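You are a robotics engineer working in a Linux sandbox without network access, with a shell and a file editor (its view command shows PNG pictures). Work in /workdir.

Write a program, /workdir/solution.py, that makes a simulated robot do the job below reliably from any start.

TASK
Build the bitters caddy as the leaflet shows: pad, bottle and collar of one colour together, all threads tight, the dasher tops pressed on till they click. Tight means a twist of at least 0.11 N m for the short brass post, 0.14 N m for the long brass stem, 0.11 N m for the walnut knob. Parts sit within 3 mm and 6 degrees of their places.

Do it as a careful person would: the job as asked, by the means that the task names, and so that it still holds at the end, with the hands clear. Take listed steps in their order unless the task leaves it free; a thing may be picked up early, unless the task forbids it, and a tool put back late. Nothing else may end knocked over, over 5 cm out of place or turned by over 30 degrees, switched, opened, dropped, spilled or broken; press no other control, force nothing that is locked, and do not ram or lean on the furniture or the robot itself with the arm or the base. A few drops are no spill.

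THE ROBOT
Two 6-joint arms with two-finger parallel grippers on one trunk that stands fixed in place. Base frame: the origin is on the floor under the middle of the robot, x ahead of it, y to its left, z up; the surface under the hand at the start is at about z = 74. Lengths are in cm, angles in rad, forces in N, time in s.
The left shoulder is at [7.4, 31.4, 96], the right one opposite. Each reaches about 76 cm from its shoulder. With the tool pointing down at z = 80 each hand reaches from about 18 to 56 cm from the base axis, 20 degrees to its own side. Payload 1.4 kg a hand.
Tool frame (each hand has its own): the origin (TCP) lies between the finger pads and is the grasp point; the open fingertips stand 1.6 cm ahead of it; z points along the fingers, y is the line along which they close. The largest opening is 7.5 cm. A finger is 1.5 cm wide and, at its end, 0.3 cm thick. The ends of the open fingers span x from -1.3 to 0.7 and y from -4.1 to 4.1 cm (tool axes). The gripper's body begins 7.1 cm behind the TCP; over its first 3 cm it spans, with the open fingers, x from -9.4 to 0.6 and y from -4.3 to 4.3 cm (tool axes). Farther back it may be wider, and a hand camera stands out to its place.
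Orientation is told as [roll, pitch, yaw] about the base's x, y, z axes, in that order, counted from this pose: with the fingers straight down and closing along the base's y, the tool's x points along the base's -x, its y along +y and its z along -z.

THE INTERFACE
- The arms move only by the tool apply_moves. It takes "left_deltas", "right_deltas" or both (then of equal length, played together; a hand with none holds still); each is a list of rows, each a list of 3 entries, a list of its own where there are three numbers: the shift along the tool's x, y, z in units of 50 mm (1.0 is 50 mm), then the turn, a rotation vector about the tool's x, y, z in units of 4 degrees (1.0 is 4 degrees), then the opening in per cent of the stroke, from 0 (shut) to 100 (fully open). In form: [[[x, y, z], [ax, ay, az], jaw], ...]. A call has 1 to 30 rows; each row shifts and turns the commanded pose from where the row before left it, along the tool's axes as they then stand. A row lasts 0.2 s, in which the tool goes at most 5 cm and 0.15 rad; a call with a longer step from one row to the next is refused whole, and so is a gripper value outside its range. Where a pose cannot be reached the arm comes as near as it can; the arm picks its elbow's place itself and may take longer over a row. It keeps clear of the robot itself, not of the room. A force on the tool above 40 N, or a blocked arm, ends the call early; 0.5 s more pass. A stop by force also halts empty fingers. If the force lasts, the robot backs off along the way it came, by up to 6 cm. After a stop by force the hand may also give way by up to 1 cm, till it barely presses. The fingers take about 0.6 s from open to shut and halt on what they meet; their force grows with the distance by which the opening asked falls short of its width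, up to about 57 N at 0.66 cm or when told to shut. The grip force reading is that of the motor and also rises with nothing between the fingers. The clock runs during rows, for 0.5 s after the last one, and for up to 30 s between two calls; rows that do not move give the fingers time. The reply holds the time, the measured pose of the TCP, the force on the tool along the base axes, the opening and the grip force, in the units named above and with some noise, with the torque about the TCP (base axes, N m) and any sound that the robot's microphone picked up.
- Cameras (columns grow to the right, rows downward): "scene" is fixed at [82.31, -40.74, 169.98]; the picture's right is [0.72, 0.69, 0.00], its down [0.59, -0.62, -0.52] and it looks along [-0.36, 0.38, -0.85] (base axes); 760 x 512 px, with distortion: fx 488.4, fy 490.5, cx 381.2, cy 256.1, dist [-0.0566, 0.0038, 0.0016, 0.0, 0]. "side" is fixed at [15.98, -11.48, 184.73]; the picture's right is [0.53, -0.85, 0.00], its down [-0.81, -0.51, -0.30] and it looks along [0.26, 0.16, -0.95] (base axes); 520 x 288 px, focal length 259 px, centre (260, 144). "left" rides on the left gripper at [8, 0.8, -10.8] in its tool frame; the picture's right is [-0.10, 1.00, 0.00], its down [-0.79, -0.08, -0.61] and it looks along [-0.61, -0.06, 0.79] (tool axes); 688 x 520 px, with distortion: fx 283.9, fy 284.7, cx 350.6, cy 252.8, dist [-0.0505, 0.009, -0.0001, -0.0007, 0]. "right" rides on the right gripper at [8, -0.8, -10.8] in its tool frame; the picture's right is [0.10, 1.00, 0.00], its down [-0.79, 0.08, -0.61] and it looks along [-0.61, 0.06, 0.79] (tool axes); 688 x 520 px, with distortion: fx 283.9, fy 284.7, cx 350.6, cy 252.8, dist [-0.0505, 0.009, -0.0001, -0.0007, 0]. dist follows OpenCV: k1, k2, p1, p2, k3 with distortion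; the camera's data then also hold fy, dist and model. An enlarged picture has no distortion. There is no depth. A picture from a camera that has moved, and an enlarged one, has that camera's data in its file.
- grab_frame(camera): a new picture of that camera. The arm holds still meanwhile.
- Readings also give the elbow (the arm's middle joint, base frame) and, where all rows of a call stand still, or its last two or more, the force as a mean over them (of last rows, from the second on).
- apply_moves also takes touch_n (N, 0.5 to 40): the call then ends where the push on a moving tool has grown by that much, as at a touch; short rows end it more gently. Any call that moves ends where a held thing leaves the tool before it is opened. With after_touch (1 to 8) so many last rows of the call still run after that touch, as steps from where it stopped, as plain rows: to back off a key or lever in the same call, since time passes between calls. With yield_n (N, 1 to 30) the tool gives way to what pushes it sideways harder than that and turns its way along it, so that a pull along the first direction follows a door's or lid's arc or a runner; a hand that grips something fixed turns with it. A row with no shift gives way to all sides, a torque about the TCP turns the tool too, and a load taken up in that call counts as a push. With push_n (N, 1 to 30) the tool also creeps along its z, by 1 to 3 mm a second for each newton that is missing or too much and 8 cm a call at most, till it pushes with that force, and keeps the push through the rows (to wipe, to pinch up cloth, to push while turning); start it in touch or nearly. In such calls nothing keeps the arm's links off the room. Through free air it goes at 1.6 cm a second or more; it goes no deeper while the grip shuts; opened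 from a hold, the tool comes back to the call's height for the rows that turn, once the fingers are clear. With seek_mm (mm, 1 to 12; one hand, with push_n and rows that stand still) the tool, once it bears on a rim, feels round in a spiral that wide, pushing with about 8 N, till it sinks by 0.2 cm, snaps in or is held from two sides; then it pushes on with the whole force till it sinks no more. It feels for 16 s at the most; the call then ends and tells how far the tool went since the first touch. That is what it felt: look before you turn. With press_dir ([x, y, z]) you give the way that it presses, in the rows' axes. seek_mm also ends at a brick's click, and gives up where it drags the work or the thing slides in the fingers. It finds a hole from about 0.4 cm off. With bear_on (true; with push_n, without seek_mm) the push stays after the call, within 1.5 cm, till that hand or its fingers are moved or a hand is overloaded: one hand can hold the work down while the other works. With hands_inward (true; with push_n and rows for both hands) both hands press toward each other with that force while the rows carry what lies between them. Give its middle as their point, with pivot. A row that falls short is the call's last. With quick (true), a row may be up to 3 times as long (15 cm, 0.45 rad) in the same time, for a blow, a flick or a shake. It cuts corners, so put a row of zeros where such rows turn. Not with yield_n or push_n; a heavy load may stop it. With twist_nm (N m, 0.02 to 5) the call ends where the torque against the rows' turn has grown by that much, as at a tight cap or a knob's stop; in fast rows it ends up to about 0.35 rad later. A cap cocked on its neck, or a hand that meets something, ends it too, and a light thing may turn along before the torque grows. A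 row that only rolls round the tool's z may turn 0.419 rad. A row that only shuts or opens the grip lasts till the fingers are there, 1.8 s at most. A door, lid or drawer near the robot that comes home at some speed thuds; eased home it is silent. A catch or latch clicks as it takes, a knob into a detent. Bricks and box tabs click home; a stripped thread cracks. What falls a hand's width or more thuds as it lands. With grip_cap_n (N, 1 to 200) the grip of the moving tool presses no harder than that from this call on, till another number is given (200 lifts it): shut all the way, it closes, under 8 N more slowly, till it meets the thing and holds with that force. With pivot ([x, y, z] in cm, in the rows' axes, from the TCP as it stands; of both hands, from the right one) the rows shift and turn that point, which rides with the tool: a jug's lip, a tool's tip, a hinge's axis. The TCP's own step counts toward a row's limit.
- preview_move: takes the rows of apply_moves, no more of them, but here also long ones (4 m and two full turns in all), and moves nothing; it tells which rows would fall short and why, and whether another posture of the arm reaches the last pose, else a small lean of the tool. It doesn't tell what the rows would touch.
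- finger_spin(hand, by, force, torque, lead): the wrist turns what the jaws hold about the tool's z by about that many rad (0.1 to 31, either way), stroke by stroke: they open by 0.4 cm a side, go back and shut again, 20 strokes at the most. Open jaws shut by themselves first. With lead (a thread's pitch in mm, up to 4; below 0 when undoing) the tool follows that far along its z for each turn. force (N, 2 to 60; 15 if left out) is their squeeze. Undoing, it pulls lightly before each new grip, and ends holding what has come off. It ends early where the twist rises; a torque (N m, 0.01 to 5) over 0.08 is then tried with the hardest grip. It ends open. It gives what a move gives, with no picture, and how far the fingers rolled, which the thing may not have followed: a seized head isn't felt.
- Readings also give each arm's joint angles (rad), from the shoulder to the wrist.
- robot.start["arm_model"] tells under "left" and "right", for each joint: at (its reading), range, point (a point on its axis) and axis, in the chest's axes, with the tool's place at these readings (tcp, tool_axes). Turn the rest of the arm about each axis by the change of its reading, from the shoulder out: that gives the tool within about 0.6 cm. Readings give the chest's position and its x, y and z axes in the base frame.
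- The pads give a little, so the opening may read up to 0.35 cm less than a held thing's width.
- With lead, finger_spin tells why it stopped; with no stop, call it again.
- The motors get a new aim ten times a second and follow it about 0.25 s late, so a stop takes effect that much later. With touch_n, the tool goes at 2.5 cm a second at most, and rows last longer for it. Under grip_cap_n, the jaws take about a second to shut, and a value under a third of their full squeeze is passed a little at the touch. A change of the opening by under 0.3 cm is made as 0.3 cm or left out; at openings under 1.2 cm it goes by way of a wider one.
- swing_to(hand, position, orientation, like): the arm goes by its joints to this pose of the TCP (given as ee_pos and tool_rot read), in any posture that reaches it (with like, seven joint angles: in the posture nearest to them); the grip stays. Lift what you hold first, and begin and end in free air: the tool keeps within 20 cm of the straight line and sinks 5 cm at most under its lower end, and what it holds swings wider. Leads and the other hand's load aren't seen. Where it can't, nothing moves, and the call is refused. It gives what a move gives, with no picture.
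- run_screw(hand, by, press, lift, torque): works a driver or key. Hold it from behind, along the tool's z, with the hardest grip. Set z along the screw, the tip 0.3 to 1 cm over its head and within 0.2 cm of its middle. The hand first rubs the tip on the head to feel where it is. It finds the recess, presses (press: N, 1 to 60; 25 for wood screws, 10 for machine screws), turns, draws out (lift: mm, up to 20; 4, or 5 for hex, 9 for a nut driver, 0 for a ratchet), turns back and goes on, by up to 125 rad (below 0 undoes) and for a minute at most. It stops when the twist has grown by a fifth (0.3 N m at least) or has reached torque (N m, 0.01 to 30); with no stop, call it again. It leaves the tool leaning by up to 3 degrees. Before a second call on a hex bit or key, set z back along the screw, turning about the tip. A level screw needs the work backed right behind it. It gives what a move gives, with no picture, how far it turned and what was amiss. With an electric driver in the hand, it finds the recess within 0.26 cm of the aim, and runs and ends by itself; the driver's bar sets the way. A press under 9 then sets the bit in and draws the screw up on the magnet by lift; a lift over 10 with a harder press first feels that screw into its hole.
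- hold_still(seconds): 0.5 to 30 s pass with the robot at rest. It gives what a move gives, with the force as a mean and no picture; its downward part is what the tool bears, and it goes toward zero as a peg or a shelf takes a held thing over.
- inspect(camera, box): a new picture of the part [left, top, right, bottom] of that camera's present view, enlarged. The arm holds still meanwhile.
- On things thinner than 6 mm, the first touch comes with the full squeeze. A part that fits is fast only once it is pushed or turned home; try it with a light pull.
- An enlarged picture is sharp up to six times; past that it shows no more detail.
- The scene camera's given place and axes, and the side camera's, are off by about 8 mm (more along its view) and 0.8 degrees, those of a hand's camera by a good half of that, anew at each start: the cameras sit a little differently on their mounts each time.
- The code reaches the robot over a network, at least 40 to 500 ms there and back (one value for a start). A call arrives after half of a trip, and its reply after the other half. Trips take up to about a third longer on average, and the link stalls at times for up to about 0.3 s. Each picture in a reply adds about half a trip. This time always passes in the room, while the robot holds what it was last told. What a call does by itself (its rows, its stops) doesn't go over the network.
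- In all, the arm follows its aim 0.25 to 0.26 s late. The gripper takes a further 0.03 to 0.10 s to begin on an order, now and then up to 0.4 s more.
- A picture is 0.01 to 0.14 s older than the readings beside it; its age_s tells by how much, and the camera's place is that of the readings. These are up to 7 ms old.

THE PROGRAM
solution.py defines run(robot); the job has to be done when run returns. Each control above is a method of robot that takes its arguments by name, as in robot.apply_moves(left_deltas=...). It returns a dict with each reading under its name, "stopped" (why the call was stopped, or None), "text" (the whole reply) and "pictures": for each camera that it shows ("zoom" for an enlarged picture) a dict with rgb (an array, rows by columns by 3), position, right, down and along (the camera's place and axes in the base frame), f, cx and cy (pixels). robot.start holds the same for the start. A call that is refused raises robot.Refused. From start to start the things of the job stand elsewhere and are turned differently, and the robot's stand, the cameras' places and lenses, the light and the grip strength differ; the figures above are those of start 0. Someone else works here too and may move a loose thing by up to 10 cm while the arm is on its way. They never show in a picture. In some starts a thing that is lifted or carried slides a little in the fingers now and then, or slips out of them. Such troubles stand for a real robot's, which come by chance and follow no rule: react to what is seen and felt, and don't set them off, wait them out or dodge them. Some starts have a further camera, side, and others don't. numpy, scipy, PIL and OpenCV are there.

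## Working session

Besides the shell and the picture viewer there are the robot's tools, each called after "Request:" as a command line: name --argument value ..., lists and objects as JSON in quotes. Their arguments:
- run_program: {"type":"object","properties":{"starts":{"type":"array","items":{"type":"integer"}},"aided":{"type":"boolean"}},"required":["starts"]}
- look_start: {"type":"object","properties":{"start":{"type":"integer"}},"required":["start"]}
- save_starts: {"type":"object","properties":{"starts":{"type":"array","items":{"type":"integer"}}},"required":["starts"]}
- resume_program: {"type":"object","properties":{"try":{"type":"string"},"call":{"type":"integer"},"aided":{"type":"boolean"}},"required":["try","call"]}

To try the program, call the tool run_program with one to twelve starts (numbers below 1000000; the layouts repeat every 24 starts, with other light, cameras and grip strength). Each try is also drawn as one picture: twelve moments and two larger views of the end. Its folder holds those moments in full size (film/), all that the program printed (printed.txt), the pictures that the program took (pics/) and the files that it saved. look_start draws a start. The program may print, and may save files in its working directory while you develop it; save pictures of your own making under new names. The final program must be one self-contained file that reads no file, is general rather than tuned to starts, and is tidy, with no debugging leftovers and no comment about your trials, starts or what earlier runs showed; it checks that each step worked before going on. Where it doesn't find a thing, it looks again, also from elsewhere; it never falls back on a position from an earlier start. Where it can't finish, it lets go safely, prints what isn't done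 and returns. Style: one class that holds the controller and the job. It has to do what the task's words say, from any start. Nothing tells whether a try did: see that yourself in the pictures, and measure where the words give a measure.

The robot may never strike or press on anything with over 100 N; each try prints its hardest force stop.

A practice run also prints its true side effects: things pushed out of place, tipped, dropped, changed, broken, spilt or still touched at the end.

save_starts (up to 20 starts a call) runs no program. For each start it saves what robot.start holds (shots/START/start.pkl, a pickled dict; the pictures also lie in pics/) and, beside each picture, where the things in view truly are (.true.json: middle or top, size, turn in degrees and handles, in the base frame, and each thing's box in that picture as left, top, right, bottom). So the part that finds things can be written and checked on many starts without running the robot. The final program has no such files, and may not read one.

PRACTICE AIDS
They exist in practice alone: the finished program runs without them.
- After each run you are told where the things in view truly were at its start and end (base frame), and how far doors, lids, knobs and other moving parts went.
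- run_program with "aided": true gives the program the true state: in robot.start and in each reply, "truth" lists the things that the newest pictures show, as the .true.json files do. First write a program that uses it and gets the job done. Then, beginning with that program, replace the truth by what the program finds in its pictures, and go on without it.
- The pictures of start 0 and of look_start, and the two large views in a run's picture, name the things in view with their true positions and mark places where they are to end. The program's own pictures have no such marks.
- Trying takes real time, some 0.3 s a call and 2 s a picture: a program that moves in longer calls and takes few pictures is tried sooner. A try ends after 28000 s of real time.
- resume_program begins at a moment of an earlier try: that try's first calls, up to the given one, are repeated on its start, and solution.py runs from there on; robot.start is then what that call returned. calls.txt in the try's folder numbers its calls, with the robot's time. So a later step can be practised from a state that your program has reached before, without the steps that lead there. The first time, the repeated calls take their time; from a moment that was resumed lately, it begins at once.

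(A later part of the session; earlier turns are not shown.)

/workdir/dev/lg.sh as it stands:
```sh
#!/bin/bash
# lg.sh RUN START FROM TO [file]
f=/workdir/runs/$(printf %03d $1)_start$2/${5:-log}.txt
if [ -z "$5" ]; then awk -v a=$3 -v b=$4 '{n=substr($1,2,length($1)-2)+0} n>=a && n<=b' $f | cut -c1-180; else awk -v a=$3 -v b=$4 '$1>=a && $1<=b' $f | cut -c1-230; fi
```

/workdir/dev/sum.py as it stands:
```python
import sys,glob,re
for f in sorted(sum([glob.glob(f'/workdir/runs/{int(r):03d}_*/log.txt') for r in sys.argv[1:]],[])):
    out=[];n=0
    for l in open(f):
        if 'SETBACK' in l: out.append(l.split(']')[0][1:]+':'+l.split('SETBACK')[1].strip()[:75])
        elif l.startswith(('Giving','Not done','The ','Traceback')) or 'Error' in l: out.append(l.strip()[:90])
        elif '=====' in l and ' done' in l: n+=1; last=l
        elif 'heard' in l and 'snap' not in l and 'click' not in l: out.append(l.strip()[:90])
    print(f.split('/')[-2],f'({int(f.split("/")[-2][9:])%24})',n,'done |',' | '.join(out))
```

Request:
run_program --starts '[123,125,128,129,131,132,133,134,135,136,139,141]'

```text
start 123: the program ran to its end; ended at 2415 s after 1008 calls; force stops 0; side effects: none; picture: runs/031_start123/film.png
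truly, at the start (base frame, cm): marble caddy base middle [52.1, 3.4, 75.4], turned 119.0 degrees; walnut gallery plate middle [58.6, -30.4, 75.4], turned -90.0 degrees; orange bitters bottle middle [61.3, 33.3, 79.9], turned -90.0 degrees; orange neck collar middle [52.8, 39.5, 75.0], turned -90.0 degrees; red bitters bottle middle [61.3, 45.7, 79.9], turned -90.0 degrees; red neck collar middle [55.8, 25.8, 75.0], turned -118.0 degrees; green bitters bottle middle [61.3, 27.1, 79.9], turned -90.0 degrees; green neck collar middle [52.8, 45.7, 75.0], turned -90.0 degrees; blue bitters bottle middle [61.3, 39.5, 79.9], turned -90.0 degrees; blue neck collar middle [50.7, 32.3, 75.0], turned -166.0 degrees; short brass post middle [52.8, -42.3, 75.4], turned 56.0 degrees; long brass stem middle [62.6, -42.4, 78.4], turned -90.0 degrees; walnut knob middle [46.6, -42.9, 75.8], turned -90.0 degrees; steel dasher top middle [46.3, 44.8, 76.0], turned -50.0 degrees; steel dasher top middle [45.3, 30.2, 76.0], turned -90.0 degrees; steel dasher top middle [45.8, -24.2, 76.0], turned -116.0 degrees
truly, at the end (base frame, cm): marble caddy base middle [31.0, 0.2, 75.4], turned 136.0 degrees; walnut gallery plate middle [31.1, 0.1, 80.5], turned -47.0 degrees; orange bitters bottle middle [36.8, 0.2, 80.6], turned -135.0 degrees; orange neck collar middle [36.8, 0.2, 84.0], turned -119.0 degrees; red bitters bottle middle [31.0, 6.0, 80.6], turned -171.0 degrees; red neck collar middle [31.0, 5.9, 83.9], turned -122.0 degrees; green bitters bottle middle [25.3, 0.1, 80.6], turned -93.0 degrees; green neck collar middle [25.2, 0.2, 83.9], turned -165.0 degrees; blue bitters bottle middle [31.0, -5.6, 80.6], turned -172.0 degrees; blue neck collar middle [31.0, -5.5, 83.9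], turned 163.0 degrees; short brass post middle [31.0, 0.2, 79.1], turned 58.0 degrees; long brass stem middle [31.0, 0.2, 85.3], turned -47.0 degrees; walnut knob middle [31.0, 0.2, 89.7], turned 45.0 degrees; steel dasher top middle [36.8, 0.2, 86.3], turned -140.0 degrees; steel dasher top middle [31.0, 6.0, 86.3], turned -147.0 degrees; steel dasher top middle [31.0, -5.6, 86.3], turned -52.0 degrees
The caddy is built.

start 125: the program ran to its end; ended at 2435 s after 930 calls; force stops 0; side effects: none; picture: runs/031_start125/film.png
truly, at the start (base frame, cm): marble caddy base middle [50.8, 3.9, 75.4], turned 24.0 degrees; walnut gallery plate middle [59.7, -27.0, 75.4], turned -82.0 degrees; orange bitters bottle middle [60.9, 37.3, 79.9], turned -180.0 degrees; orange neck collar middle [52.8, 44.5, 75.0], turned -90.0 degrees; red bitters bottle middle [61.3, 50.7, 79.9], turned -90.0 degrees; red neck collar middle [52.8, 32.1, 75.0], turned -90.0 degrees; green bitters bottle middle [61.3, 32.1, 79.9], turned -90.0 degrees; green neck collar middle [52.8, 50.7, 75.0], turned -90.0 degrees; blue bitters bottle middle [61.3, 44.5, 79.9], turned -90.0 degrees; blue neck collar middle [50.3, 38.3, 75.0], turned -27.0 degrees; short brass post middle [59.8, -39.0, 77.6], turned -82.0 degrees; long brass stem middle [65.3, -38.3, 78.4], turned -82.0 degrees; walnut knob middle [49.5, -41.0, 75.8], turned -82.0 degrees; steel dasher top middle [45.3, 44.5, 76.0], turned -90.0 degrees; steel dasher top middle [45.3, 35.2, 76.0], turned -90.0 degrees; steel dasher top middle [42.9, -23.0, 76.0], turned 137.0 degrees
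truly, at the end (base frame, cm): marble caddy base middle [32.9, 0.3, 75.4], turned 47.0 degrees; walnut gallery plate middle [32.9, 0.2, 80.5], turned -44.0 degrees; orange bitters bottle middle [33.1, -5.5, 80.6], turned 124.0 degrees; orange neck collar middle [33.1, -5.4, 83.9], turned -134.0 degrees; red bitters bottle middle [38.7, 0.5, 80.6], turned -152.0 degrees; red neck collar middle [38.7, 0.6, 83.9], turned -105.0 degrees; green bitters bottle middle [32.8, 6.0, 80.6], turned -123.0 degrees; green neck collar middle [32.7, 6.1, 83.9], turned -148.0 degrees; blue bitters bottle middle [27.0, 0.1, 80.6], turned -161.0 degrees; blue neck collar middle [27.0, 0.1, 83.9], turned -129.0 degrees; short brass post middle [32.9, 0.3, 79.1], turned 4.0 degrees; long brass stem middle [32.9, 0.3, 85.3], turned -43.0 degrees; walnut knob middle [32.9, 0.3, 89.7], turned 45.0 degrees; steel dasher top middle [38.7, 0.5, 86.3], turned 120.0 degrees; steel dasher top middle [33.1, -5.5, 86.3], turned -27.0 degrees; steel dasher top middle [27.0, 0.1, 86.3], turned -132.0 degrees
The caddy is built.

start 128: the program ran to its end; ended at 1027 s after 447 calls; force stops 0; side effects: bc gallery is still touched; picture: runs/031_start128/film.png
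truly, at the start (base frame, cm): marble caddy base middle [47.4, 2.4, 75.4], turned -42.0 degrees; walnut gallery plate middle [58.3, -26.1, 75.4], turned -90.0 degrees; orange bitters bottle middle [60.4, 36.5, 79.9], turned -99.0 degrees; orange neck collar middle [52.9, 43.9, 75.0], turned -99.0 degrees; red bitters bottle middle [62.3, 48.7, 79.9], turned -99.0 degrees; red neck collar middle [54.6, 31.7, 75.0], turned -106.0 degrees; green bitters bottle middle [59.5, 30.3, 79.9], turned -99.0 degrees; green neck collar middle [53.9, 50.0, 75.0], turned -99.0 degrees; blue bitters bottle middle [46.7, 46.5, 79.9], turned -124.0 degrees; blue neck collar middle [58.1, 42.3, 75.0], turned 170.0 degrees; short brass post middle [52.8, -39.5, 75.4], turned 140.0 degrees; long brass stem middle [62.3, -38.1, 78.4], turned -90.0 degrees; walnut knob middle [46.3, -38.6, 75.8], turned -90.0 degrees; steel dasher top middle [26.1, 45.4, 75.5], turned 53.0 degrees; steel dasher top middle [44.7, 39.1, 76.0], turned -164.0 degrees; steel dasher top middle [34.3, -30.0, 75.5], turned 97.0 degrees
truly, at the end (base frame, cm): marble caddy base middle [33.4, -0.3, 75.4], turned -44.0 degrees; walnut gallery plate middle [50.9, -27.3, 83.0], turned -90.0 degrees; orange bitters bottle middle [27.6, -0.3, 80.6], turned -157.0 degrees; orange neck collar middle [52.9, 43.9, 75.0], turned -99.0 degrees; red bitters bottle middle [33.4, -6.1, 80.6], turned -155.0 degrees; red neck collar middle [54.6, 31.7, 75.0], turned -106.0 degrees; green bitters bottle middle [39.1, -0.2, 80.6], turned -141.0 degrees; green neck collar middle [53.9, 50.0, 75.0], turned -99.0 degrees; blue bitters bottle middle [33.3, 5.6, 80.6], turned 147.0 degrees; blue neck collar middle [58.1, 42.3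, 75.0], turned 170.0 degrees; short brass post middle [33.4, -0.3, 79.1], turned 59.0 degrees; long brass stem middle [62.3, -38.1, 78.4], turned -90.0 degrees; walnut knob middle [46.3, -38.6, 75.8], turned -90.0 degrees; steel dasher top middle [26.1, 45.4, 75.5], turned 53.0 degrees; steel dasher top middle [44.7, 39.1, 76.0], turned -164.0 degrees; steel dasher top middle [34.3, -30.0, 75.5], turned 97.0 degrees
Giving up: too many setbacks

start 129: the program ran to its end; ended at 997 s after 435 calls; force stops 0; side effects: bc gallery is still touched; picture: runs/031_start129/film.png
truly, at the start (base frame, cm): marble caddy base middle [42.9, 3.6, 75.4], turned 70.0 degrees; walnut gallery plate middle [49.3, -31.7, 75.4], turned -8.0 degrees; orange bitters bottle middle [61.3, 33.3, 79.9], turned -90.0 degrees; orange neck collar middle [52.8, 39.5, 75.0], turned -90.0 degrees; red bitters bottle middle [61.3, 45.7, 79.9], turned -90.0 degrees; red neck collar middle [55.1, 27.1, 75.0], turned 179.0 degrees; green bitters bottle middle [61.3, 27.1, 79.9], turned -90.0 degrees; green neck collar middle [54.7, 44.9, 75.0], turned 96.0 degrees; blue bitters bottle middle [61.3, 39.5, 79.9], turned -90.0 degrees; blue neck collar middle [52.8, 33.3, 75.0], turned -90.0 degrees; short brass post middle [51.5, -43.2, 75.4], turned 136.0 degrees; long brass stem middle [62.3, -43.1, 78.4], turned -90.0 degrees; walnut knob middle [46.3, -43.6, 75.8], turned -90.0 degrees; steel dasher top middle [44.2, 42.7, 76.0], turned 49.0 degrees; steel dasher top middle [45.3, 30.2, 76.0], turned -90.0 degrees; steel dasher top middle [35.1, -31.0, 75.5], turned 110.0 degrees
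truly, at the end (base frame, cm): marble caddy base middle [32.1, -0.5, 75.4], turned 47.0 degrees; walnut gallery plate middle [51.6, -32.0, 84.2], turned -9.0 degrees; orange bitters bottle middle [32.2, -6.2, 80.6], turned -137.0 degrees; orange neck collar middle [52.8, 39.5, 75.0], turned -90.0 degrees; red bitters bottle middle [37.9, -0.4, 80.6], turned -129.0 degrees; red neck collar middle [55.1, 27.1, 75.0], turned 179.0 degrees; green bitters bottle middle [31.8, 5.3, 80.6], turned -118.0 degrees; green neck collar middle [54.7, 44.9, 75.0], turned 96.0 degrees; blue bitters bottle middle [26.2, -0.6, 80.6], turned -153.0 degrees; blue neck collar middle [52.8, 33.3, 75.0], turned -90.0 degrees; short brass post middle [32.1, -0.5, 79.1], turned 74.0 degrees; long brass stem middle [62.3, -43.1, 78.4], turned -90.0 degrees; walnut knob middle [46.3, -43.6, 75.8], turned -90.0 degrees; steel dasher top middle [44.2, 42.7, 76.0], turned 49.0 degrees; steel dasher top middle [45.3, 30.2, 76.0], turned -90.0 degrees; steel dasher top middle [35.1, -31.0, 75.5], turned 110.0 degrees
Giving up: too many setbacks

start 131: the program ran to its end; ended at 2283 s after 902 calls; force stops 0; side effects: none; picture: runs/031_start131/film.png
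truly, at the start (base frame, cm): marble caddy base middle [43.9, 11.5, 75.4], turned -28.0 degrees; walnut gallery plate middle [58.3, -26.1, 75.4], turned -90.0 degrees; orange bitters bottle middle [61.3, 38.3, 79.9], turned -90.0 degrees; orange neck collar middle [47.9, 41.9, 75.0], turned 14.0 degrees; red bitters bottle middle [61.3, 50.7, 79.9], turned -90.0 degrees; red neck collar middle [50.4, 31.8, 75.0], turned -57.0 degrees; green bitters bottle middle [61.3, 32.1, 79.9], turned -90.0 degrees; green neck collar middle [52.8, 50.7, 75.0], turned -90.0 degrees; blue bitters bottle middle [61.3, 44.5, 79.9], turned -90.0 degrees; blue neck collar middle [52.8, 38.3, 75.0], turned -90.0 degrees; short brass post middle [56.8, -38.1, 77.6], turned -90.0 degrees; long brass stem middle [62.3, -38.1, 78.4], turned -90.0 degrees; walnut knob middle [46.3, -38.6, 75.8], turned -90.0 degrees; steel dasher top middle [43.9, 49.7, 76.0], turned 113.0 degrees; steel dasher top middle [45.3, 35.2, 76.0], turned -90.0 degrees; steel dasher top middle [44.3, -24.2, 76.0], turned 101.0 degrees
truly, at the end (base frame, cm): marble caddy base middle [32.5, 1.0, 75.4], turned -42.0 degrees; walnut gallery plate middle [32.5, 1.0, 80.5], turned -43.0 degrees; orange bitters bottle middle [26.7, 0.8, 80.6], turned -157.0 degrees; orange neck collar middle [26.7, 0.8, 83.9], turned -39.0 degrees; red bitters bottle middle [32.8, -4.7, 80.6], turned -156.0 degrees; red neck collar middle [32.9, -4.7, 83.9], turned -138.0 degrees; green bitters bottle middle [38.2, 1.3, 80.6], turned -132.0 degrees; green neck collar middle [38.2, 1.3, 83.9], turned -144.0 degrees; blue bitters bottle middle [32.2, 6.8, 80.6], turned -142.0 degrees; blue neck collar middle [32.1, 6.8, 83.9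], turned -133.0 degrees; short brass post middle [32.5, 1.0, 79.1], turned -10.0 degrees; long brass stem middle [32.5, 1.0, 85.3], turned -48.0 degrees; walnut knob middle [32.5, 1.0, 89.7], turned 58.0 degrees; steel dasher top middle [32.8, -4.7, 86.3], turned -39.0 degrees; steel dasher top middle [26.7, 0.8, 86.3], turned -121.0 degrees; steel dasher top middle [32.2, 6.8, 86.3], turned -104.0 degrees
The caddy is built.

start 132: the program ran to its end; ended at 2382 s after 991 calls; force stops 0; side effects: none; picture: runs/031_start132/film.png
truly, at the start (base frame, cm): marble caddy base middle [46.8, -1.8, 75.4], turned -15.0 degrees; walnut gallery plate middle [58.3, -36.1, 75.4], turned -90.0 degrees; orange bitters bottle middle [57.6, 28.2, 79.9], turned 34.0 degrees; orange neck collar middle [52.6, 34.5, 75.0], turned -89.0 degrees; red bitters bottle middle [61.0, 40.9, 79.9], turned -89.0 degrees; red neck collar middle [52.9, 22.1, 75.0], turned -89.0 degrees; green bitters bottle middle [61.4, 22.3, 79.9], turned -89.0 degrees; green neck collar middle [52.5, 40.7, 75.0], turned -89.0 degrees; blue bitters bottle middle [61.1, 34.7, 79.9], turned -89.0 degrees; blue neck collar middle [47.9, 29.7, 75.0], turned -85.0 degrees; short brass post middle [53.0, -48.6, 75.4], turned -69.0 degrees; long brass stem middle [62.3, -48.1, 78.4], turned -90.0 degrees; walnut knob middle [46.3, -48.6, 75.8], turned -90.0 degrees; steel dasher top middle [45.5, 38.0, 76.0], turned 37.0 degrees; steel dasher top middle [45.3, 25.0, 76.0], turned -89.0 degrees; steel dasher top middle [33.1, -38.0, 75.5], turned 117.0 degrees
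truly, at the end (base frame, cm): marble caddy base middle [30.4, 0.1, 75.4], turned -43.0 degrees; walnut gallery plate middle [30.4, 0.0, 80.5], turned -45.0 degrees; orange bitters bottle middle [24.6, -0.1, 80.6], turned -13.0 degrees; orange neck collar middle [24.6, 0.0, 83.9], turned -137.0 degrees; red bitters bottle middle [30.6, -5.7, 80.6], turned -149.0 degrees; red neck collar middle [30.5, -5.7, 83.9], turned -92.0 degrees; green bitters bottle middle [36.2, 0.2, 80.6], turned -117.0 degrees; green neck collar middle [36.2, 0.3, 84.0], turned -135.0 degrees; blue bitters bottle middle [30.2, 5.8, 80.6], turned -135.0 degrees; blue neck collar middle [30.2, 5.8, 84.0], turned -128.0 degrees; short brass post middle [30.4, 0.1, 79.1], turned 78.0 degrees; long brass stem middle [30.4, 0.1, 85.3], turned -42.0 degrees; walnut knob middle [30.4, 0.1, 89.7], turned 28.0 degrees; steel dasher top middle [30.6, -5.7, 86.3], turned -142.0 degrees; steel dasher top middle [24.6, -0.1, 86.3], turned -115.0 degrees; steel dasher top middle [30.3, 5.8, 86.3], turned -103.0 degrees
The caddy is built.

start 133: the program ran to its end; ended at 181 s after 92 calls; force stops 0; side effects: none; picture: runs/031_start133/film.png
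truly, at the start (base frame, cm): marble caddy base middle [54.2, 4.4, 75.4], turned -80.0 degrees; walnut gallery plate middle [58.5, -26.3, 75.4], turned -85.0 degrees; orange bitters bottle middle [61.3, 38.3, 79.9], turned -90.0 degrees; orange neck collar middle [52.8, 44.5, 75.0], turned -90.0 degrees; red bitters bottle middle [61.3, 50.7, 79.9], turned -90.0 degrees; red neck collar middle [52.8, 32.1, 75.0], turned -90.0 degrees; green bitters bottle middle [61.3, 32.1, 79.9], turned -90.0 degrees; green neck collar middle [52.8, 50.7, 75.0], turned -90.0 degrees; blue bitters bottle middle [61.3, 44.5, 79.9], turned -90.0 degrees; blue neck collar middle [46.6, 42.4, 75.0], turned 18.0 degrees; short brass post middle [58.0, -38.4, 77.6], turned -85.0 degrees; long brass stem middle [63.5, -38.0, 78.4], turned -85.0 degrees; walnut knob middle [47.6, -39.7, 75.8], turned -85.0 degrees; steel dasher top middle [43.8, 47.8, 76.0], turned 139.0 degrees; steel dasher top middle [45.3, 35.2, 76.0], turned -90.0 degrees; steel dasher top middle [44.0, -26.1, 76.0], turned 132.0 degrees
truly, at the end (base frame, cm): marble caddy base middle [55.5, -4.2, 75.4], turned -65.0 degrees; walnut gallery plate middle [58.5, -26.3, 75.4], turned -85.0 degrees; orange bitters bottle middle [61.3, 38.3, 79.9], turned -90.0 degrees; orange neck collar middle [52.8, 44.5, 75.0], turned -90.0 degrees; red bitters bottle middle [61.3, 50.7, 79.9], turned -90.0 degrees; red neck collar middle [52.8, 32.1, 75.0], turned -90.0 degrees; green bitters bottle middle [61.3, 32.1, 79.9], turned -90.0 degrees; green neck collar middle [52.8, 50.7, 75.0], turned -90.0 degrees; blue bitters bottle middle [61.3, 44.5, 79.9], turned -90.0 degrees; blue neck collar middle [46.6, 42.4, 75.0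], turned 18.0 degrees; short brass post middle [58.0, -38.4, 77.6], turned -85.0 degrees; long brass stem middle [63.5, -38.0, 78.4], turned -85.0 degrees; walnut knob middle [47.6, -39.7, 75.8], turned -85.0 degrees; steel dasher top middle [43.8, 47.8, 76.0], turned 139.0 degrees; steel dasher top middle [45.3, 35.2, 76.0], turned -90.0 degrees; steel dasher top middle [44.0, -26.1, 76.0], turned 132.0 degrees
Giving up: too many setbacks
Not done: brass post, blue bottle, green bottle, red bottle, orange bottle, plate, brass stem, blue collar, green collar, red collar, orange collar, dasher, dasher, dasher, dasher, knob

start 134: the program ran to its end; ended at 2687 s after 974 calls; force stops 0; side effects: none; picture: runs/031_start134/film.png
truly, at the start (base frame, cm): marble caddy base middle [53.0, 1.3, 75.4], turned 164.0 degrees; walnut gallery plate middle [58.3, -26.1, 75.4], turned -90.0 degrees; orange bitters bottle middle [61.3, 38.3, 79.9], turned -90.0 degrees; orange neck collar middle [52.8, 44.5, 75.0], turned -90.0 degrees; red bitters bottle middle [61.3, 50.7, 79.9], turned -90.0 degrees; red neck collar middle [54.0, 31.0, 75.0], turned 112.0 degrees; green bitters bottle middle [61.3, 32.1, 79.9], turned -90.0 degrees; green neck collar middle [52.8, 50.7, 75.0], turned -90.0 degrees; blue bitters bottle middle [61.3, 44.5, 79.9], turned -90.0 degrees; blue neck collar middle [55.0, 38.7, 75.0], turned 165.0 degrees; short brass post middle [56.8, -38.1, 77.6], turned -90.0 degrees; long brass stem middle [62.3, -38.1, 78.4], turned -90.0 degrees; walnut knob middle [46.3, -38.6, 75.8], turned -90.0 degrees; steel dasher top middle [45.3, 44.5, 76.0], turned -90.0 degrees; steel dasher top middle [45.3, 35.2, 76.0], turned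 -90.0 degrees; steel dasher top middle [32.8, -27.8, 75.5], turned -82.0 degrees
truly, at the end (base frame, cm): marble caddy base middle [32.7, -0.3, 75.4], turned 137.0 degrees; walnut gallery plate middle [32.6, -0.3, 80.5], turned -44.0 degrees; orange bitters bottle middle [38.4, -0.1, 80.6], turned -131.0 degrees; orange neck collar middle [38.4, 0.0, 83.9], turned -119.0 degrees; red bitters bottle middle [32.4, 5.5, 80.6], turned -142.0 degrees; red neck collar middle [32.4, 5.5, 84.0], turned 177.0 degrees; green bitters bottle middle [26.9, -0.6, 80.6], turned -149.0 degrees; green neck collar middle [26.8, -0.6, 84.0], turned -165.0 degrees; blue bitters bottle middle [32.9, -6.0, 80.6], turned -157.0 degrees; blue neck collar middle [32.9, -6.0, 83.9], turned 95.0 degrees; short brass post middle [32.7, -0.3, 79.1], turned -17.0 degrees; long brass stem middle [32.7, -0.3, 85.3], turned -52.0 degrees; walnut knob middle [32.7, -0.3, 89.7], turned -2.0 degrees; steel dasher top middle [32.4, 5.5, 86.3], turned -146.0 degrees; steel dasher top middle [32.9, -6.0, 86.3], turned 167.0 degrees; steel dasher top middle [38.4, -0.1, 86.3], turned 55.0 degrees
The caddy is built.

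start 135: the program ran to its end; ended at 2370 s after 915 calls; force stops 0; side effects: none; picture: runs/031_start135/film.png
truly, at the start (base frame, cm): marble caddy base middle [48.1, 13.3, 75.4], turned 140.0 degrees; walnut gallery plate middle [58.3, -26.1, 75.4], turned -90.0 degrees; orange bitters bottle middle [61.3, 38.3, 79.9], turned -90.0 degrees; orange neck collar middle [52.8, 44.5, 75.0], turned -90.0 degrees; red bitters bottle middle [61.3, 50.7, 79.9], turned -90.0 degrees; red neck collar middle [50.8, 32.7, 75.0], turned -39.0 degrees; green bitters bottle middle [61.3, 32.1, 79.9], turned -90.0 degrees; green neck collar middle [52.8, 50.7, 75.0], turned -90.0 degrees; blue bitters bottle middle [61.3, 44.5, 79.9], turned -90.0 degrees; blue neck collar middle [52.8, 38.3, 75.0], turned -90.0 degrees; short brass post middle [56.8, -38.1, 77.6], turned -90.0 degrees; long brass stem middle [62.3, -38.1, 78.4], turned -90.0 degrees; walnut knob middle [46.3, -38.6, 75.8], turned -90.0 degrees; steel dasher top middle [45.4, 38.6, 76.0], turned 36.0 degrees; steel dasher top middle [26.9, 40.2, 75.5], turned 78.0 degrees; steel dasher top middle [45.8, -21.6, 76.0], turned -90.0 degrees
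truly, at the end (base frame, cm): marble caddy base middle [31.8, 0.5, 75.4], turned 135.0 degrees; walnut gallery plate middle [31.9, 0.4, 80.5], turned -45.0 degrees; orange bitters bottle middle [37.7, 0.6, 80.6], turned -135.0 degrees; orange neck collar middle [37.6, 0.7, 83.9], turned -118.0 degrees; red bitters bottle middle [31.7, 6.3, 80.6], turned -154.0 degrees; red neck collar middle [31.7, 6.3, 83.9], turned -21.0 degrees; green bitters bottle middle [26.0, 0.5, 80.6], turned -134.0 degrees; green neck collar middle [26.0, 0.6, 83.9], turned -165.0 degrees; blue bitters bottle middle [31.8, -5.4, 80.6], turned -159.0 degrees; blue neck collar middle [31.8, -5.3, 83.9], turned -161.0 degrees; short brass post middle [31.8, 0.5, 79.1], turned 0.0 degrees; long brass stem middle [31.8, 0.5, 85.3], turned -53.0 degrees; walnut knob middle [31.8, 0.5, 89.7], turned 46.0 degrees; steel dasher top middle [37.7, 0.6, 86.3], turned 63.0 degrees; steel dasher top middle [31.7, 6.3, 86.3], turned -1.0 degrees; steel dasher top middle [26.0, 0.5, 86.3], turned -61.0 degrees
The caddy is built.

start 136: the program ran to its end; ended at 2346 s after 987 calls; force stops 0; side effects: none; picture: runs/031_start136/film.png
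truly, at the start (base frame, cm): marble caddy base middle [54.4, 2.5, 75.4], turned 47.0 degrees; walnut gallery plate middle [58.8, -32.8, 75.4], turned -91.0 degrees; orange bitters bottle middle [61.3, 33.3, 79.9], turned -90.0 degrees; orange neck collar middle [46.9, 36.6, 75.0], turned -96.0 degrees; red bitters bottle middle [61.3, 45.7, 79.9], turned -90.0 degrees; red neck collar middle [52.8, 27.1, 75.0], turned -90.0 degrees; green bitters bottle middle [61.3, 27.1, 79.9], turned -90.0 degrees; green neck collar middle [48.5, 44.9, 75.0], turned -162.0 degrees; blue bitters bottle middle [58.4, 39.0, 79.9], turned -70.0 degrees; blue neck collar middle [52.8, 33.3, 75.0], turned -90.0 degrees; short brass post middle [57.0, -44.7, 77.6], turned -91.0 degrees; long brass stem middle [62.5, -44.9, 78.4], turned -91.0 degrees; walnut knob middle [46.5, -45.0, 75.8], turned -91.0 degrees; steel dasher top middle [42.2, 43.9, 76.0], turned 52.0 degrees; steel dasher top middle [26.9, 34.9, 75.5], turned 135.0 degrees; steel dasher top middle [35.6, -24.0, 75.5], turned 101.0 degrees
truly, at the end (base frame, cm): marble caddy base middle [32.1, 0.2, 75.4], turned 45.0 degrees; walnut gallery plate middle [32.1, 0.2, 80.5], turned -46.0 degrees; orange bitters bottle middle [32.1, -5.5, 80.6], turned -148.0 degrees; orange neck collar middle [32.1, -5.4, 83.9], turned 148.0 degrees; red bitters bottle middle [37.9, 0.2, 80.6], turned -147.0 degrees; red neck collar middle [37.8, 0.3, 83.9], turned -122.0 degrees; green bitters bottle middle [32.1, 5.9, 80.6], turned -120.0 degrees; green neck collar middle [32.1, 6.0, 83.9], turned -130.0 degrees; blue bitters bottle middle [26.3, 0.3, 80.6], turned -147.0 degrees; blue neck collar middle [26.3, 0.4, 83.9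], turned -168.0 degrees; short brass post middle [32.1, 0.2, 79.1], turned -29.0 degrees; long brass stem middle [32.1, 0.2, 85.3], turned -50.0 degrees; walnut knob middle [32.1, 0.2, 89.7], turned 61.0 degrees; steel dasher top middle [37.9, 0.2, 86.3], turned -129.0 degrees; steel dasher top middle [32.1, -5.5, 86.3], turned 18.0 degrees; steel dasher top middle [26.3, 0.3, 86.3], turned 177.0 degrees
The caddy is built.

start 139: the program ran to its end; ended at 2419 s after 985 calls; force stops 0; side effects: none; picture: runs/031_start139/film.png
truly, at the start (base frame, cm): marble caddy base middle [41.9, 10.0, 75.4], turned -134.0 degrees; walnut gallery plate middle [57.9, -24.8, 75.4], turned 91.0 degrees; orange bitters bottle middle [61.3, 38.3, 79.9], turned -90.0 degrees; orange neck collar middle [49.6, 43.6, 75.0], turned -84.0 degrees; red bitters bottle middle [61.3, 50.7, 79.9], turned -90.0 degrees; red neck collar middle [50.0, 32.5, 75.0], turned -166.0 degrees; green bitters bottle middle [61.3, 32.1, 79.9], turned -90.0 degrees; green neck collar middle [55.2, 50.9, 75.0], turned -132.0 degrees; blue bitters bottle middle [61.3, 44.5, 79.9], turned -90.0 degrees; blue neck collar middle [52.8, 38.3, 75.0], turned -90.0 degrees; short brass post middle [54.7, -38.5, 75.4], turned 42.0 degrees; long brass stem middle [62.6, -38.0, 78.4], turned -92.0 degrees; walnut knob middle [46.6, -38.0, 75.8], turned -92.0 degrees; steel dasher top middle [45.3, 44.5, 76.0], turned -90.0 degrees; steel dasher top middle [45.3, 35.2, 76.0], turned -90.0 degrees; steel dasher top middle [46.6, -30.3, 76.0], turned -175.0 degrees
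truly, at the end (base frame, cm): marble caddy base middle [30.7, 1.2, 75.4], turned -132.0 degrees; walnut gallery plate middle [30.7, 1.1, 80.5], turned 137.0 degrees; orange bitters bottle middle [30.4, 6.9, 80.6], turned -132.0 degrees; orange neck collar middle [30.5, 6.9, 83.9], turned -60.0 degrees; red bitters bottle middle [24.9, 0.9, 80.6], turned -175.0 degrees; red neck collar middle [24.9, 0.9, 83.9], turned 149.0 degrees; green bitters bottle middle [31.1, -4.6, 80.6], turned -147.0 degrees; green neck collar middle [31.0, -4.5, 83.9], turned 156.0 degrees; blue bitters bottle middle [36.5, 1.5, 80.6], turned -143.0 degrees; blue neck collar middle [36.4, 1.5, 84.0], turned -152.0 degrees; short brass post middle [30.7, 1.2, 79.1], turned 54.0 degrees; long brass stem middle [30.7, 1.2, 85.3], turned -62.0 degrees; walnut knob middle [30.7, 1.2, 89.7], turned 24.0 degrees; steel dasher top middle [30.4, 6.9, 86.3], turned -103.0 degrees; steel dasher top middle [24.9, 0.9, 86.3], turned 180.0 degrees; steel dasher top middle [31.1, -4.6, 86.3], turned -128.0 degrees
The caddy is built.

start 141: the program ran to its end; ended at 2529 s after 1013 calls; force stops 0; side effects: none; picture: runs/031_start141/film.png
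truly, at the start (base frame, cm): marble caddy base middle [42.1, 8.5, 75.4], turned -91.0 degrees; walnut gallery plate middle [59.7, -31.4, 75.4], turned -93.0 degrees; orange bitters bottle middle [61.5, 33.0, 79.9], turned -92.0 degrees; orange neck collar middle [50.2, 38.1, 75.0], turned 179.0 degrees; red bitters bottle middle [61.9, 45.4, 79.9], turned -92.0 degrees; red neck collar middle [49.5, 26.2, 75.0], turned -180.0 degrees; green bitters bottle middle [61.2, 26.8, 79.9], turned -92.0 degrees; green neck collar middle [53.4, 45.7, 75.0], turned -92.0 degrees; blue bitters bottle middle [61.7, 39.2, 79.9], turned -92.0 degrees; blue neck collar middle [50.1, 33.2, 75.0], turned -172.0 degrees; short brass post middle [53.8, -43.6, 75.4], turned -132.0 degrees; long brass stem middle [63.0, -43.6, 78.4], turned -93.0 degrees; walnut knob middle [47.0, -43.1, 75.8], turned -93.0 degrees; steel dasher top middle [45.7, 39.7, 76.0], turned -92.0 degrees; steel dasher top middle [45.4, 30.4, 76.0], turned -92.0 degrees; steel dasher top middle [33.2, -29.2, 75.5], turned -21.0 degrees
truly, at the end (base frame, cm): marble caddy base middle [33.2, 0.5, 75.4], turned -136.0 degrees; walnut gallery plate middle [33.2, 0.5, 80.5], turned -48.0 degrees; orange bitters bottle middle [33.3, 6.3, 80.6], turned -138.0 degrees; orange neck collar middle [33.2, 6.3, 83.9], turned -168.0 degrees; red bitters bottle middle [27.5, 0.7, 80.6], turned -172.0 degrees; red neck collar middle [27.4, 0.7, 83.9], turned 149.0 degrees; green bitters bottle middle [33.1, -5.2, 80.6], turned -138.0 degrees; green neck collar middle [33.0, -5.2, 83.9], turned -135.0 degrees; blue bitters bottle middle [38.9, 0.4, 80.6], turned -154.0 degrees; blue neck collar middle [38.9, 0.4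, 83.9], turned 102.0 degrees; short brass post middle [33.2, 0.5, 79.1], turned 55.0 degrees; long brass stem middle [33.2, 0.5, 85.3], turned -58.0 degrees; walnut knob middle [33.2, 0.5, 89.7], turned 8.0 degrees; steel dasher top middle [33.1, -5.2, 86.3], turned 136.0 degrees; steel dasher top middle [27.5, 0.7, 86.3], turned -109.0 degrees; steel dasher top middle [33.3, 6.3, 86.3], turned 143.0 degrees
The caddy is built.
```

```bash
cd /workdir; python3 dev/sum.py 31; cat runs/031_start128/printed.txt; cat runs/031_start129/printed.txt
```

```text
031_start123 (3) 16 done | 309:the green bottle isn't in its place | The caddy is built.
031_start125 (5) 16 done | The caddy is built.
031_start128 (8) 5 done | 164:the brass post hasn't caught its thread | 364:the red bottle doesn't go on | 439:there is no room to fit the plate | 440:there is no room to fit the plate | 441:there is no room to fit the plate | 442:there is no room to fit the plate | 443:there is no room to fit the plate | 444:there is no room to fit the plate | 445:there is no room to fit the plate | Giving up: too many setbacks | TypeError: can't multiply sequence by non-int of type 'numpy.bool' | TypeError: can't multiply sequence by non-int of type 'numpy.bool'
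031_start129 (9) 5 done | 343:the red bottle isn't in its place | 427:there is no room to fit the plate | 428:there is no room to fit the plate | 429:there is no room to fit the plate | 430:there is no room to fit the plate | 431:there is no room to fit the plate | 432:there is no room to fit the plate | 433:there is no room to fit the plate | Giving up: too many setbacks | TypeError: can't multiply sequence by non-int of type 'numpy.bool' | TypeError: can't multiply sequence by non-int of type 'numpy.bool'
031_start131 (11) 16 done | The caddy is built.
031_start132 (12) 16 done | The caddy is built.
031_start133 (13) 0 done | 35:stopped in row 14 (left hand): the arm was blocked (hand on something outsi | 44:stopped in row 14 (left hand): the arm was blocked (hand on something outsi | 53:stopped in row 14 (left hand): the arm was blocked (hand on something outsi | 62:stopped in row 14 (left hand): the arm was blocked (hand on something outsi | 71:stopped in row 14 (left hand): the arm was blocked (hand on something outsi | 80:stopped in row 14 (left hand): the arm was blocked (hand on something outsi | 89:stopped in row 15 (left hand): the arm was blocked (hand on something outsi | Giving up: too many setbacks | Not done: brass post, blue bottle, green bottle, red bottle, orange bottle, plate, brass s
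031_start134 (14) 16 done | 312:the red bottle doesn't go on | 359:the orange bottle doesn't go on | The caddy is built.
031_start135 (15) 16 done | 320:the orange bottle doesn't go on | 609:the dasher isn't where it was | The caddy is built.
031_start136 (16) 16 done | 18:the arm can't go that way | The caddy is built.
031_start139 (19) 16 done | 828:the knob hasn't caught its thread | 829:the hand can't get there | 829:the hand can't get there | 829:the hand can't get there | The caddy is built.
031_start141 (21) 16 done | 429:the plate doesn't go on | The caddy is built.
Giving up: too many setbacks
Giving up: too many setbacks
```

```bash
cd /workdir; dev/lg.sh 31 128 415 441 | head -40; tail -12 runs/031_start128/log.txt; echo; dev/lg.sh 31 129 405 429; echo; dev/lg.sh 31 133 0 56; dev/lg.sh 31 133 17 46 trace
```

```text
[416] PROBE wiggle0 bottle left heading 12 fk [0.1 0.3 0.8]
[418] PROBE down bottle left heading 12 fk [-0.1  0.6 -0.5]
[422]     caddy True 0.53 [ 0.08  0.04  0.02  0.85 -0.12  0.4 ]
[422]     saw orange bottle True 1.18 [-0.13  0.16  0.03  0.5   0.21 -0.18]
[422]   confirm [ -0.17   0.1   -0.01   0.13   0.38 -15.1 ]
[422] ===== orange bottle done t=974 cpu=66
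[422] install plate
[425]   hold [ 57.1 -25.9  76.6] tilt 15 q [0.09 1.06 1.07 0.7  1.63 0.1 ]
[428]     saw plate True 1.05 [-2.87 -0.6   0.11 -0.15 -0.23  0.28]
[428]     saw brass stem True 1.08 [-0.25  0.4   0.42 -0.09 -0.17  0.08]
[428]   hold [ 54.3 -26.5  76.7] tilt 10 q [0.08 1.02 1.13 0.76 1.63 0.09]
[431]     saw plate True 1.03 [-0.05 -0.07 -0.04  0.01  0.02 -0.03]
[431]     saw brass stem True 1.07 [-0.04 -0.07 -0.05 -0.04  0.07  0.65]
[431]   hold [ 54.3 -26.6  76.7] tilt 10 q [0.08 1.02 1.13 0.75 1.63 0.09]
[434]     saw plate True 1.03 [ 0.01  0.02 -0.01 -0.01 -0.01  0.04]
[439] SETBACK there is no room to fit the plate
[439] ===== before regain t=1010 cpu=67
[440] install plate
[440] SETBACK there is no room to fit the plate
[440] ===== before regain t=1012 cpu=67
[441] install plate
[441] SETBACK there is no room to fit the plate
[441] ===== before regain t=1015 cpu=67
    self.set_down(arm, arm.grasp[2, 2] > -0.5)
    ~~~~~~~~~~~~~^^^^^^^^^^^^^^^^^^^^^^^^^^^^^
  File "/workdir/dev/caddy.py", line 983, in set_down
    holds = [tipped @ inv(arm.grasp)] + [rest @ aimed(KINDS[part.kind].hold * Z, np.pi, ASKEW, PAD)] * on_side
                                        ~~~~~~~~~~~~~~~~~~~~~~~~~~~~~~~~~~~~~~~~~~~~~~~~~~~~~~~~~~~~~^~~~~~~~~
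TypeError: can't multiply sequence by non-int of type 'numpy.bool'

n set_down
    holds = [tipped @ inv(arm.grasp)] + [rest @ aimed(KINDS[part.kind].hold * Z, np.pi, ASKEW, PAD)] * on_side
                                        ~~~~~~~~~~~~~~~~~~~~~~~~~~~~~~~~~~~~~~~~~~~~~~~~~~~~~~~~~~~~~^~~~~~~~~
TypeError: can't multiply sequence by non-int of type 'numpy.bool'


[405] PROBE wiggle0 bottle left heading 10 fk [-0.7 -0.5  0.8]
[407] PROBE down bottle left heading 11 fk [-0.6 -0.9  0.3]
[411]     caddy True 0.58 [-0.01 -0.14  0.02 -0.07  0.02 -0.19]
[411]     saw orange bottle True 0.92 [ 0.22  0.05 -0.11 -0.23  0.2  -0.09]
[411]   confirm [  0.1   -0.05  -0.07   0.01   0.43 -90.19]
[411] ===== orange bottle done t=944 cpu=65
[411] install plate
[414]   hold [ 49.2 -31.3  76.6] tilt 0 q [-0.04  0.99  1.21  0.92  1.62  0.1 ]
[417]     saw plate True 0.97 [-0.27  0.24 -0.04 -0.24  0.14  0.22]
[417]     saw knob True 1.01 [ 0.18  0.03 -0.01  0.15 -0.1   0.83]
[417]   hold [ 49.  -31.1  76.6] tilt 1 q [-0.03  0.98  1.23  0.91  1.62  0.1 ]
[422]     saw plate True 0.97 [-0.04 -0.07  0.02 -0.06  0.07 -0.08]
[427] SETBACK there is no room to fit the plate
[427] ===== before regain t=981 cpu=66
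[428] install plate
[428] SETBACK there is no room to fit the plate
[428] ===== before regain t=984 cpu=66
[429] install plate
[429] SETBACK there is no room to fit the plate
[429] ===== before regain t=987 cpu=66

[16]     caddy False 0.18 [0. 0. 0. 0. 0. 0.]
[35] STOPPED stopped in row 14 (left hand): the arm was blocked (hand on something outside); the commanded pose is now the measured one
[35] SETBACK stopped in row 14 (left hand): the arm was blocked (hand on something outside); the commanded pose is now the measured one
[35] ===== before regain t=60 cpu=2
[44] STOPPED stopped in row 14 (left hand): the arm was blocked (hand on something outside); the commanded pose is now the measured one
[44] SETBACK stopped in row 14 (left hand): the arm was blocked (hand on something outside); the commanded pose is now the measured one
[44] ===== before regain t=78 cpu=3
[53] STOPPED stopped in row 14 (left hand): the arm was blocked (hand on something outside); the commanded pose is now the measured one
[53] SETBACK stopped in row 14 (left hand): the arm was blocked (hand on something outside); the commanded pose is now the measured one
[53] ===== before regain t=97 cpu=4
Giving up: too many setbacks
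Not done: brass post, blue bottle, green bottle, red bottle, orange bottle, plate, brass stem, blue collar, green collar, red collar, orange collar, dasher, dasher, dasher, dasher,
17 apply l 12 t 31.4 [43.91, 8.65, 97.25] [-0.03, -0.4, -0.468] w 7.49 0.0 F [8.0, -2.5, 1.8] [-0.02, 0.07, -0.07]
19 apply l 8 t 34.1 [43.12, 3.22, 97.64] [-0.033, -0.384, 0.035] w 7.49 0.1 F [-4.8, 4.6, -3.3] [-0.05, 0.02, -0.07]
21 apply l 8 t 37.0 [39.14, 9.07, 98.48] [-0.021, -0.284, -0.518] w 7.49 0.1 F [4.9, -4.3, 1.2] [0.03, 0.01, 0.05]
23 apply l 8 t 39.8 [38.19, 4.93, 98.68] [-0.031, -0.264, -0.018] w 7.49 0.1 F [-7.1, 7.2, -4.4] [-0.09, -0.04, -0.02]
25 apply l 11 t 43.2 [30.83, 3.32, 99.29] [-0.023, -0.151, -0.777] w 7.49 0.0 F [7.3, -7.5, 5.1] [0.12, -0.02, 0.06]
27 apply l 8 t 46.0 [29.86, 0.49, 99.57] [-0.03, -0.145, -0.276] w 7.49 0.1 F [-4.5, 6.5, -4.3] [-0.06, 0.0, -0.08]
29 apply l 10 t 49.2 [43.46, 18.86, 98.55] [-0.026, -0.276, -0.241] w 7.49 0.0 F [5.8, -1.2, 2.5] [0.05, 0.02, 0.05]
31 apply l 8 t 52.0 [43.86, 14.62, 98.76] [-0.033, -0.264, 0.257] w 7.49 0.1 F [-7.4, 3.0, -3.6] [0.01, 0.03, -0.02]
33 apply l 13 t 55.9 [42.68, -2.03, 97.76] [-0.03, -0.408, -0.68] w 7.49 0.0 F [-5.7, 5.5, -3.2] [0.04, 0.01, 0.06]
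35 apply l 14 t 60.2 [41.1, 5.48, 76.34] [-0.141, 0.239, -1.127] w 7.49 0.0 F [-7.3, 4.7, 2.9] [-0.09, -0.19, 0.0] stopped in row 14 (left hand): the arm was blocked (hand on something outside); the commanded pose is now the measu
36 apply l 7 t 62.4 [41.51, 5.35, 76.65] [-0.129, 0.201, -1.124] w 7.49 0.0 F [9.0, -7.0, -1.0] [0.09, -0.02, 0.06]
37 swing l 0 t 63.4 [41.51, 5.34, 76.61] [-0.127, 0.202, -1.124] w 7.49 0.0 F [-0.8, 0.1, 0.8] [0.0, 0.02, 0.01]
38 apply l 11 t 66.4 [45.75, 1.22, 97.06] [-0.025, -0.393, -0.583] w 7.49 0.0 F [11.9, -9.8, 4.3] [0.05, 0.07, -0.03]
40 apply l 9 t 69.5 [47.21, -5.23, 90.03] [-0.04, -0.529, 0.026] w 7.49 0.1 F [-0.3, 0.6, 0.3] [0.0, 0.09, -0.04]
42 apply l 16 t 74.1 [51.44, 2.78, 89.94] [-0.025, -0.501, -1.178] w 7.49 0.0 F [10.5, -6.2, 1.6] [0.07, 0.06, 0.07]
44 apply l 14 t 78.2 [45.43, 5.12, 75.74] [-0.01, 0.124, -1.145] w 7.49 0.1 F [-8.5, 6.7, 3.0] [-0.07, -0.04, 0.05] stopped in row 14 (left hand): the arm was blocked (hand on something outside); the commanded pose is now the meas
45 apply l 8 t 80.6 [42.13, 7.3, 76.51] [-0.091, 0.264, -1.161] w 7.49 0.1 F [1.7, -1.9, -2.6] [-0.04, -0.02, -0.02]
46 swing l 0 t 81.6 [42.02, 7.4, 76.35] [-0.093, 0.267, -1.163] w 7.49 0.0 F [-4.6, 2.3, -0.3] [0.02, -0.03, 0.01]
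```

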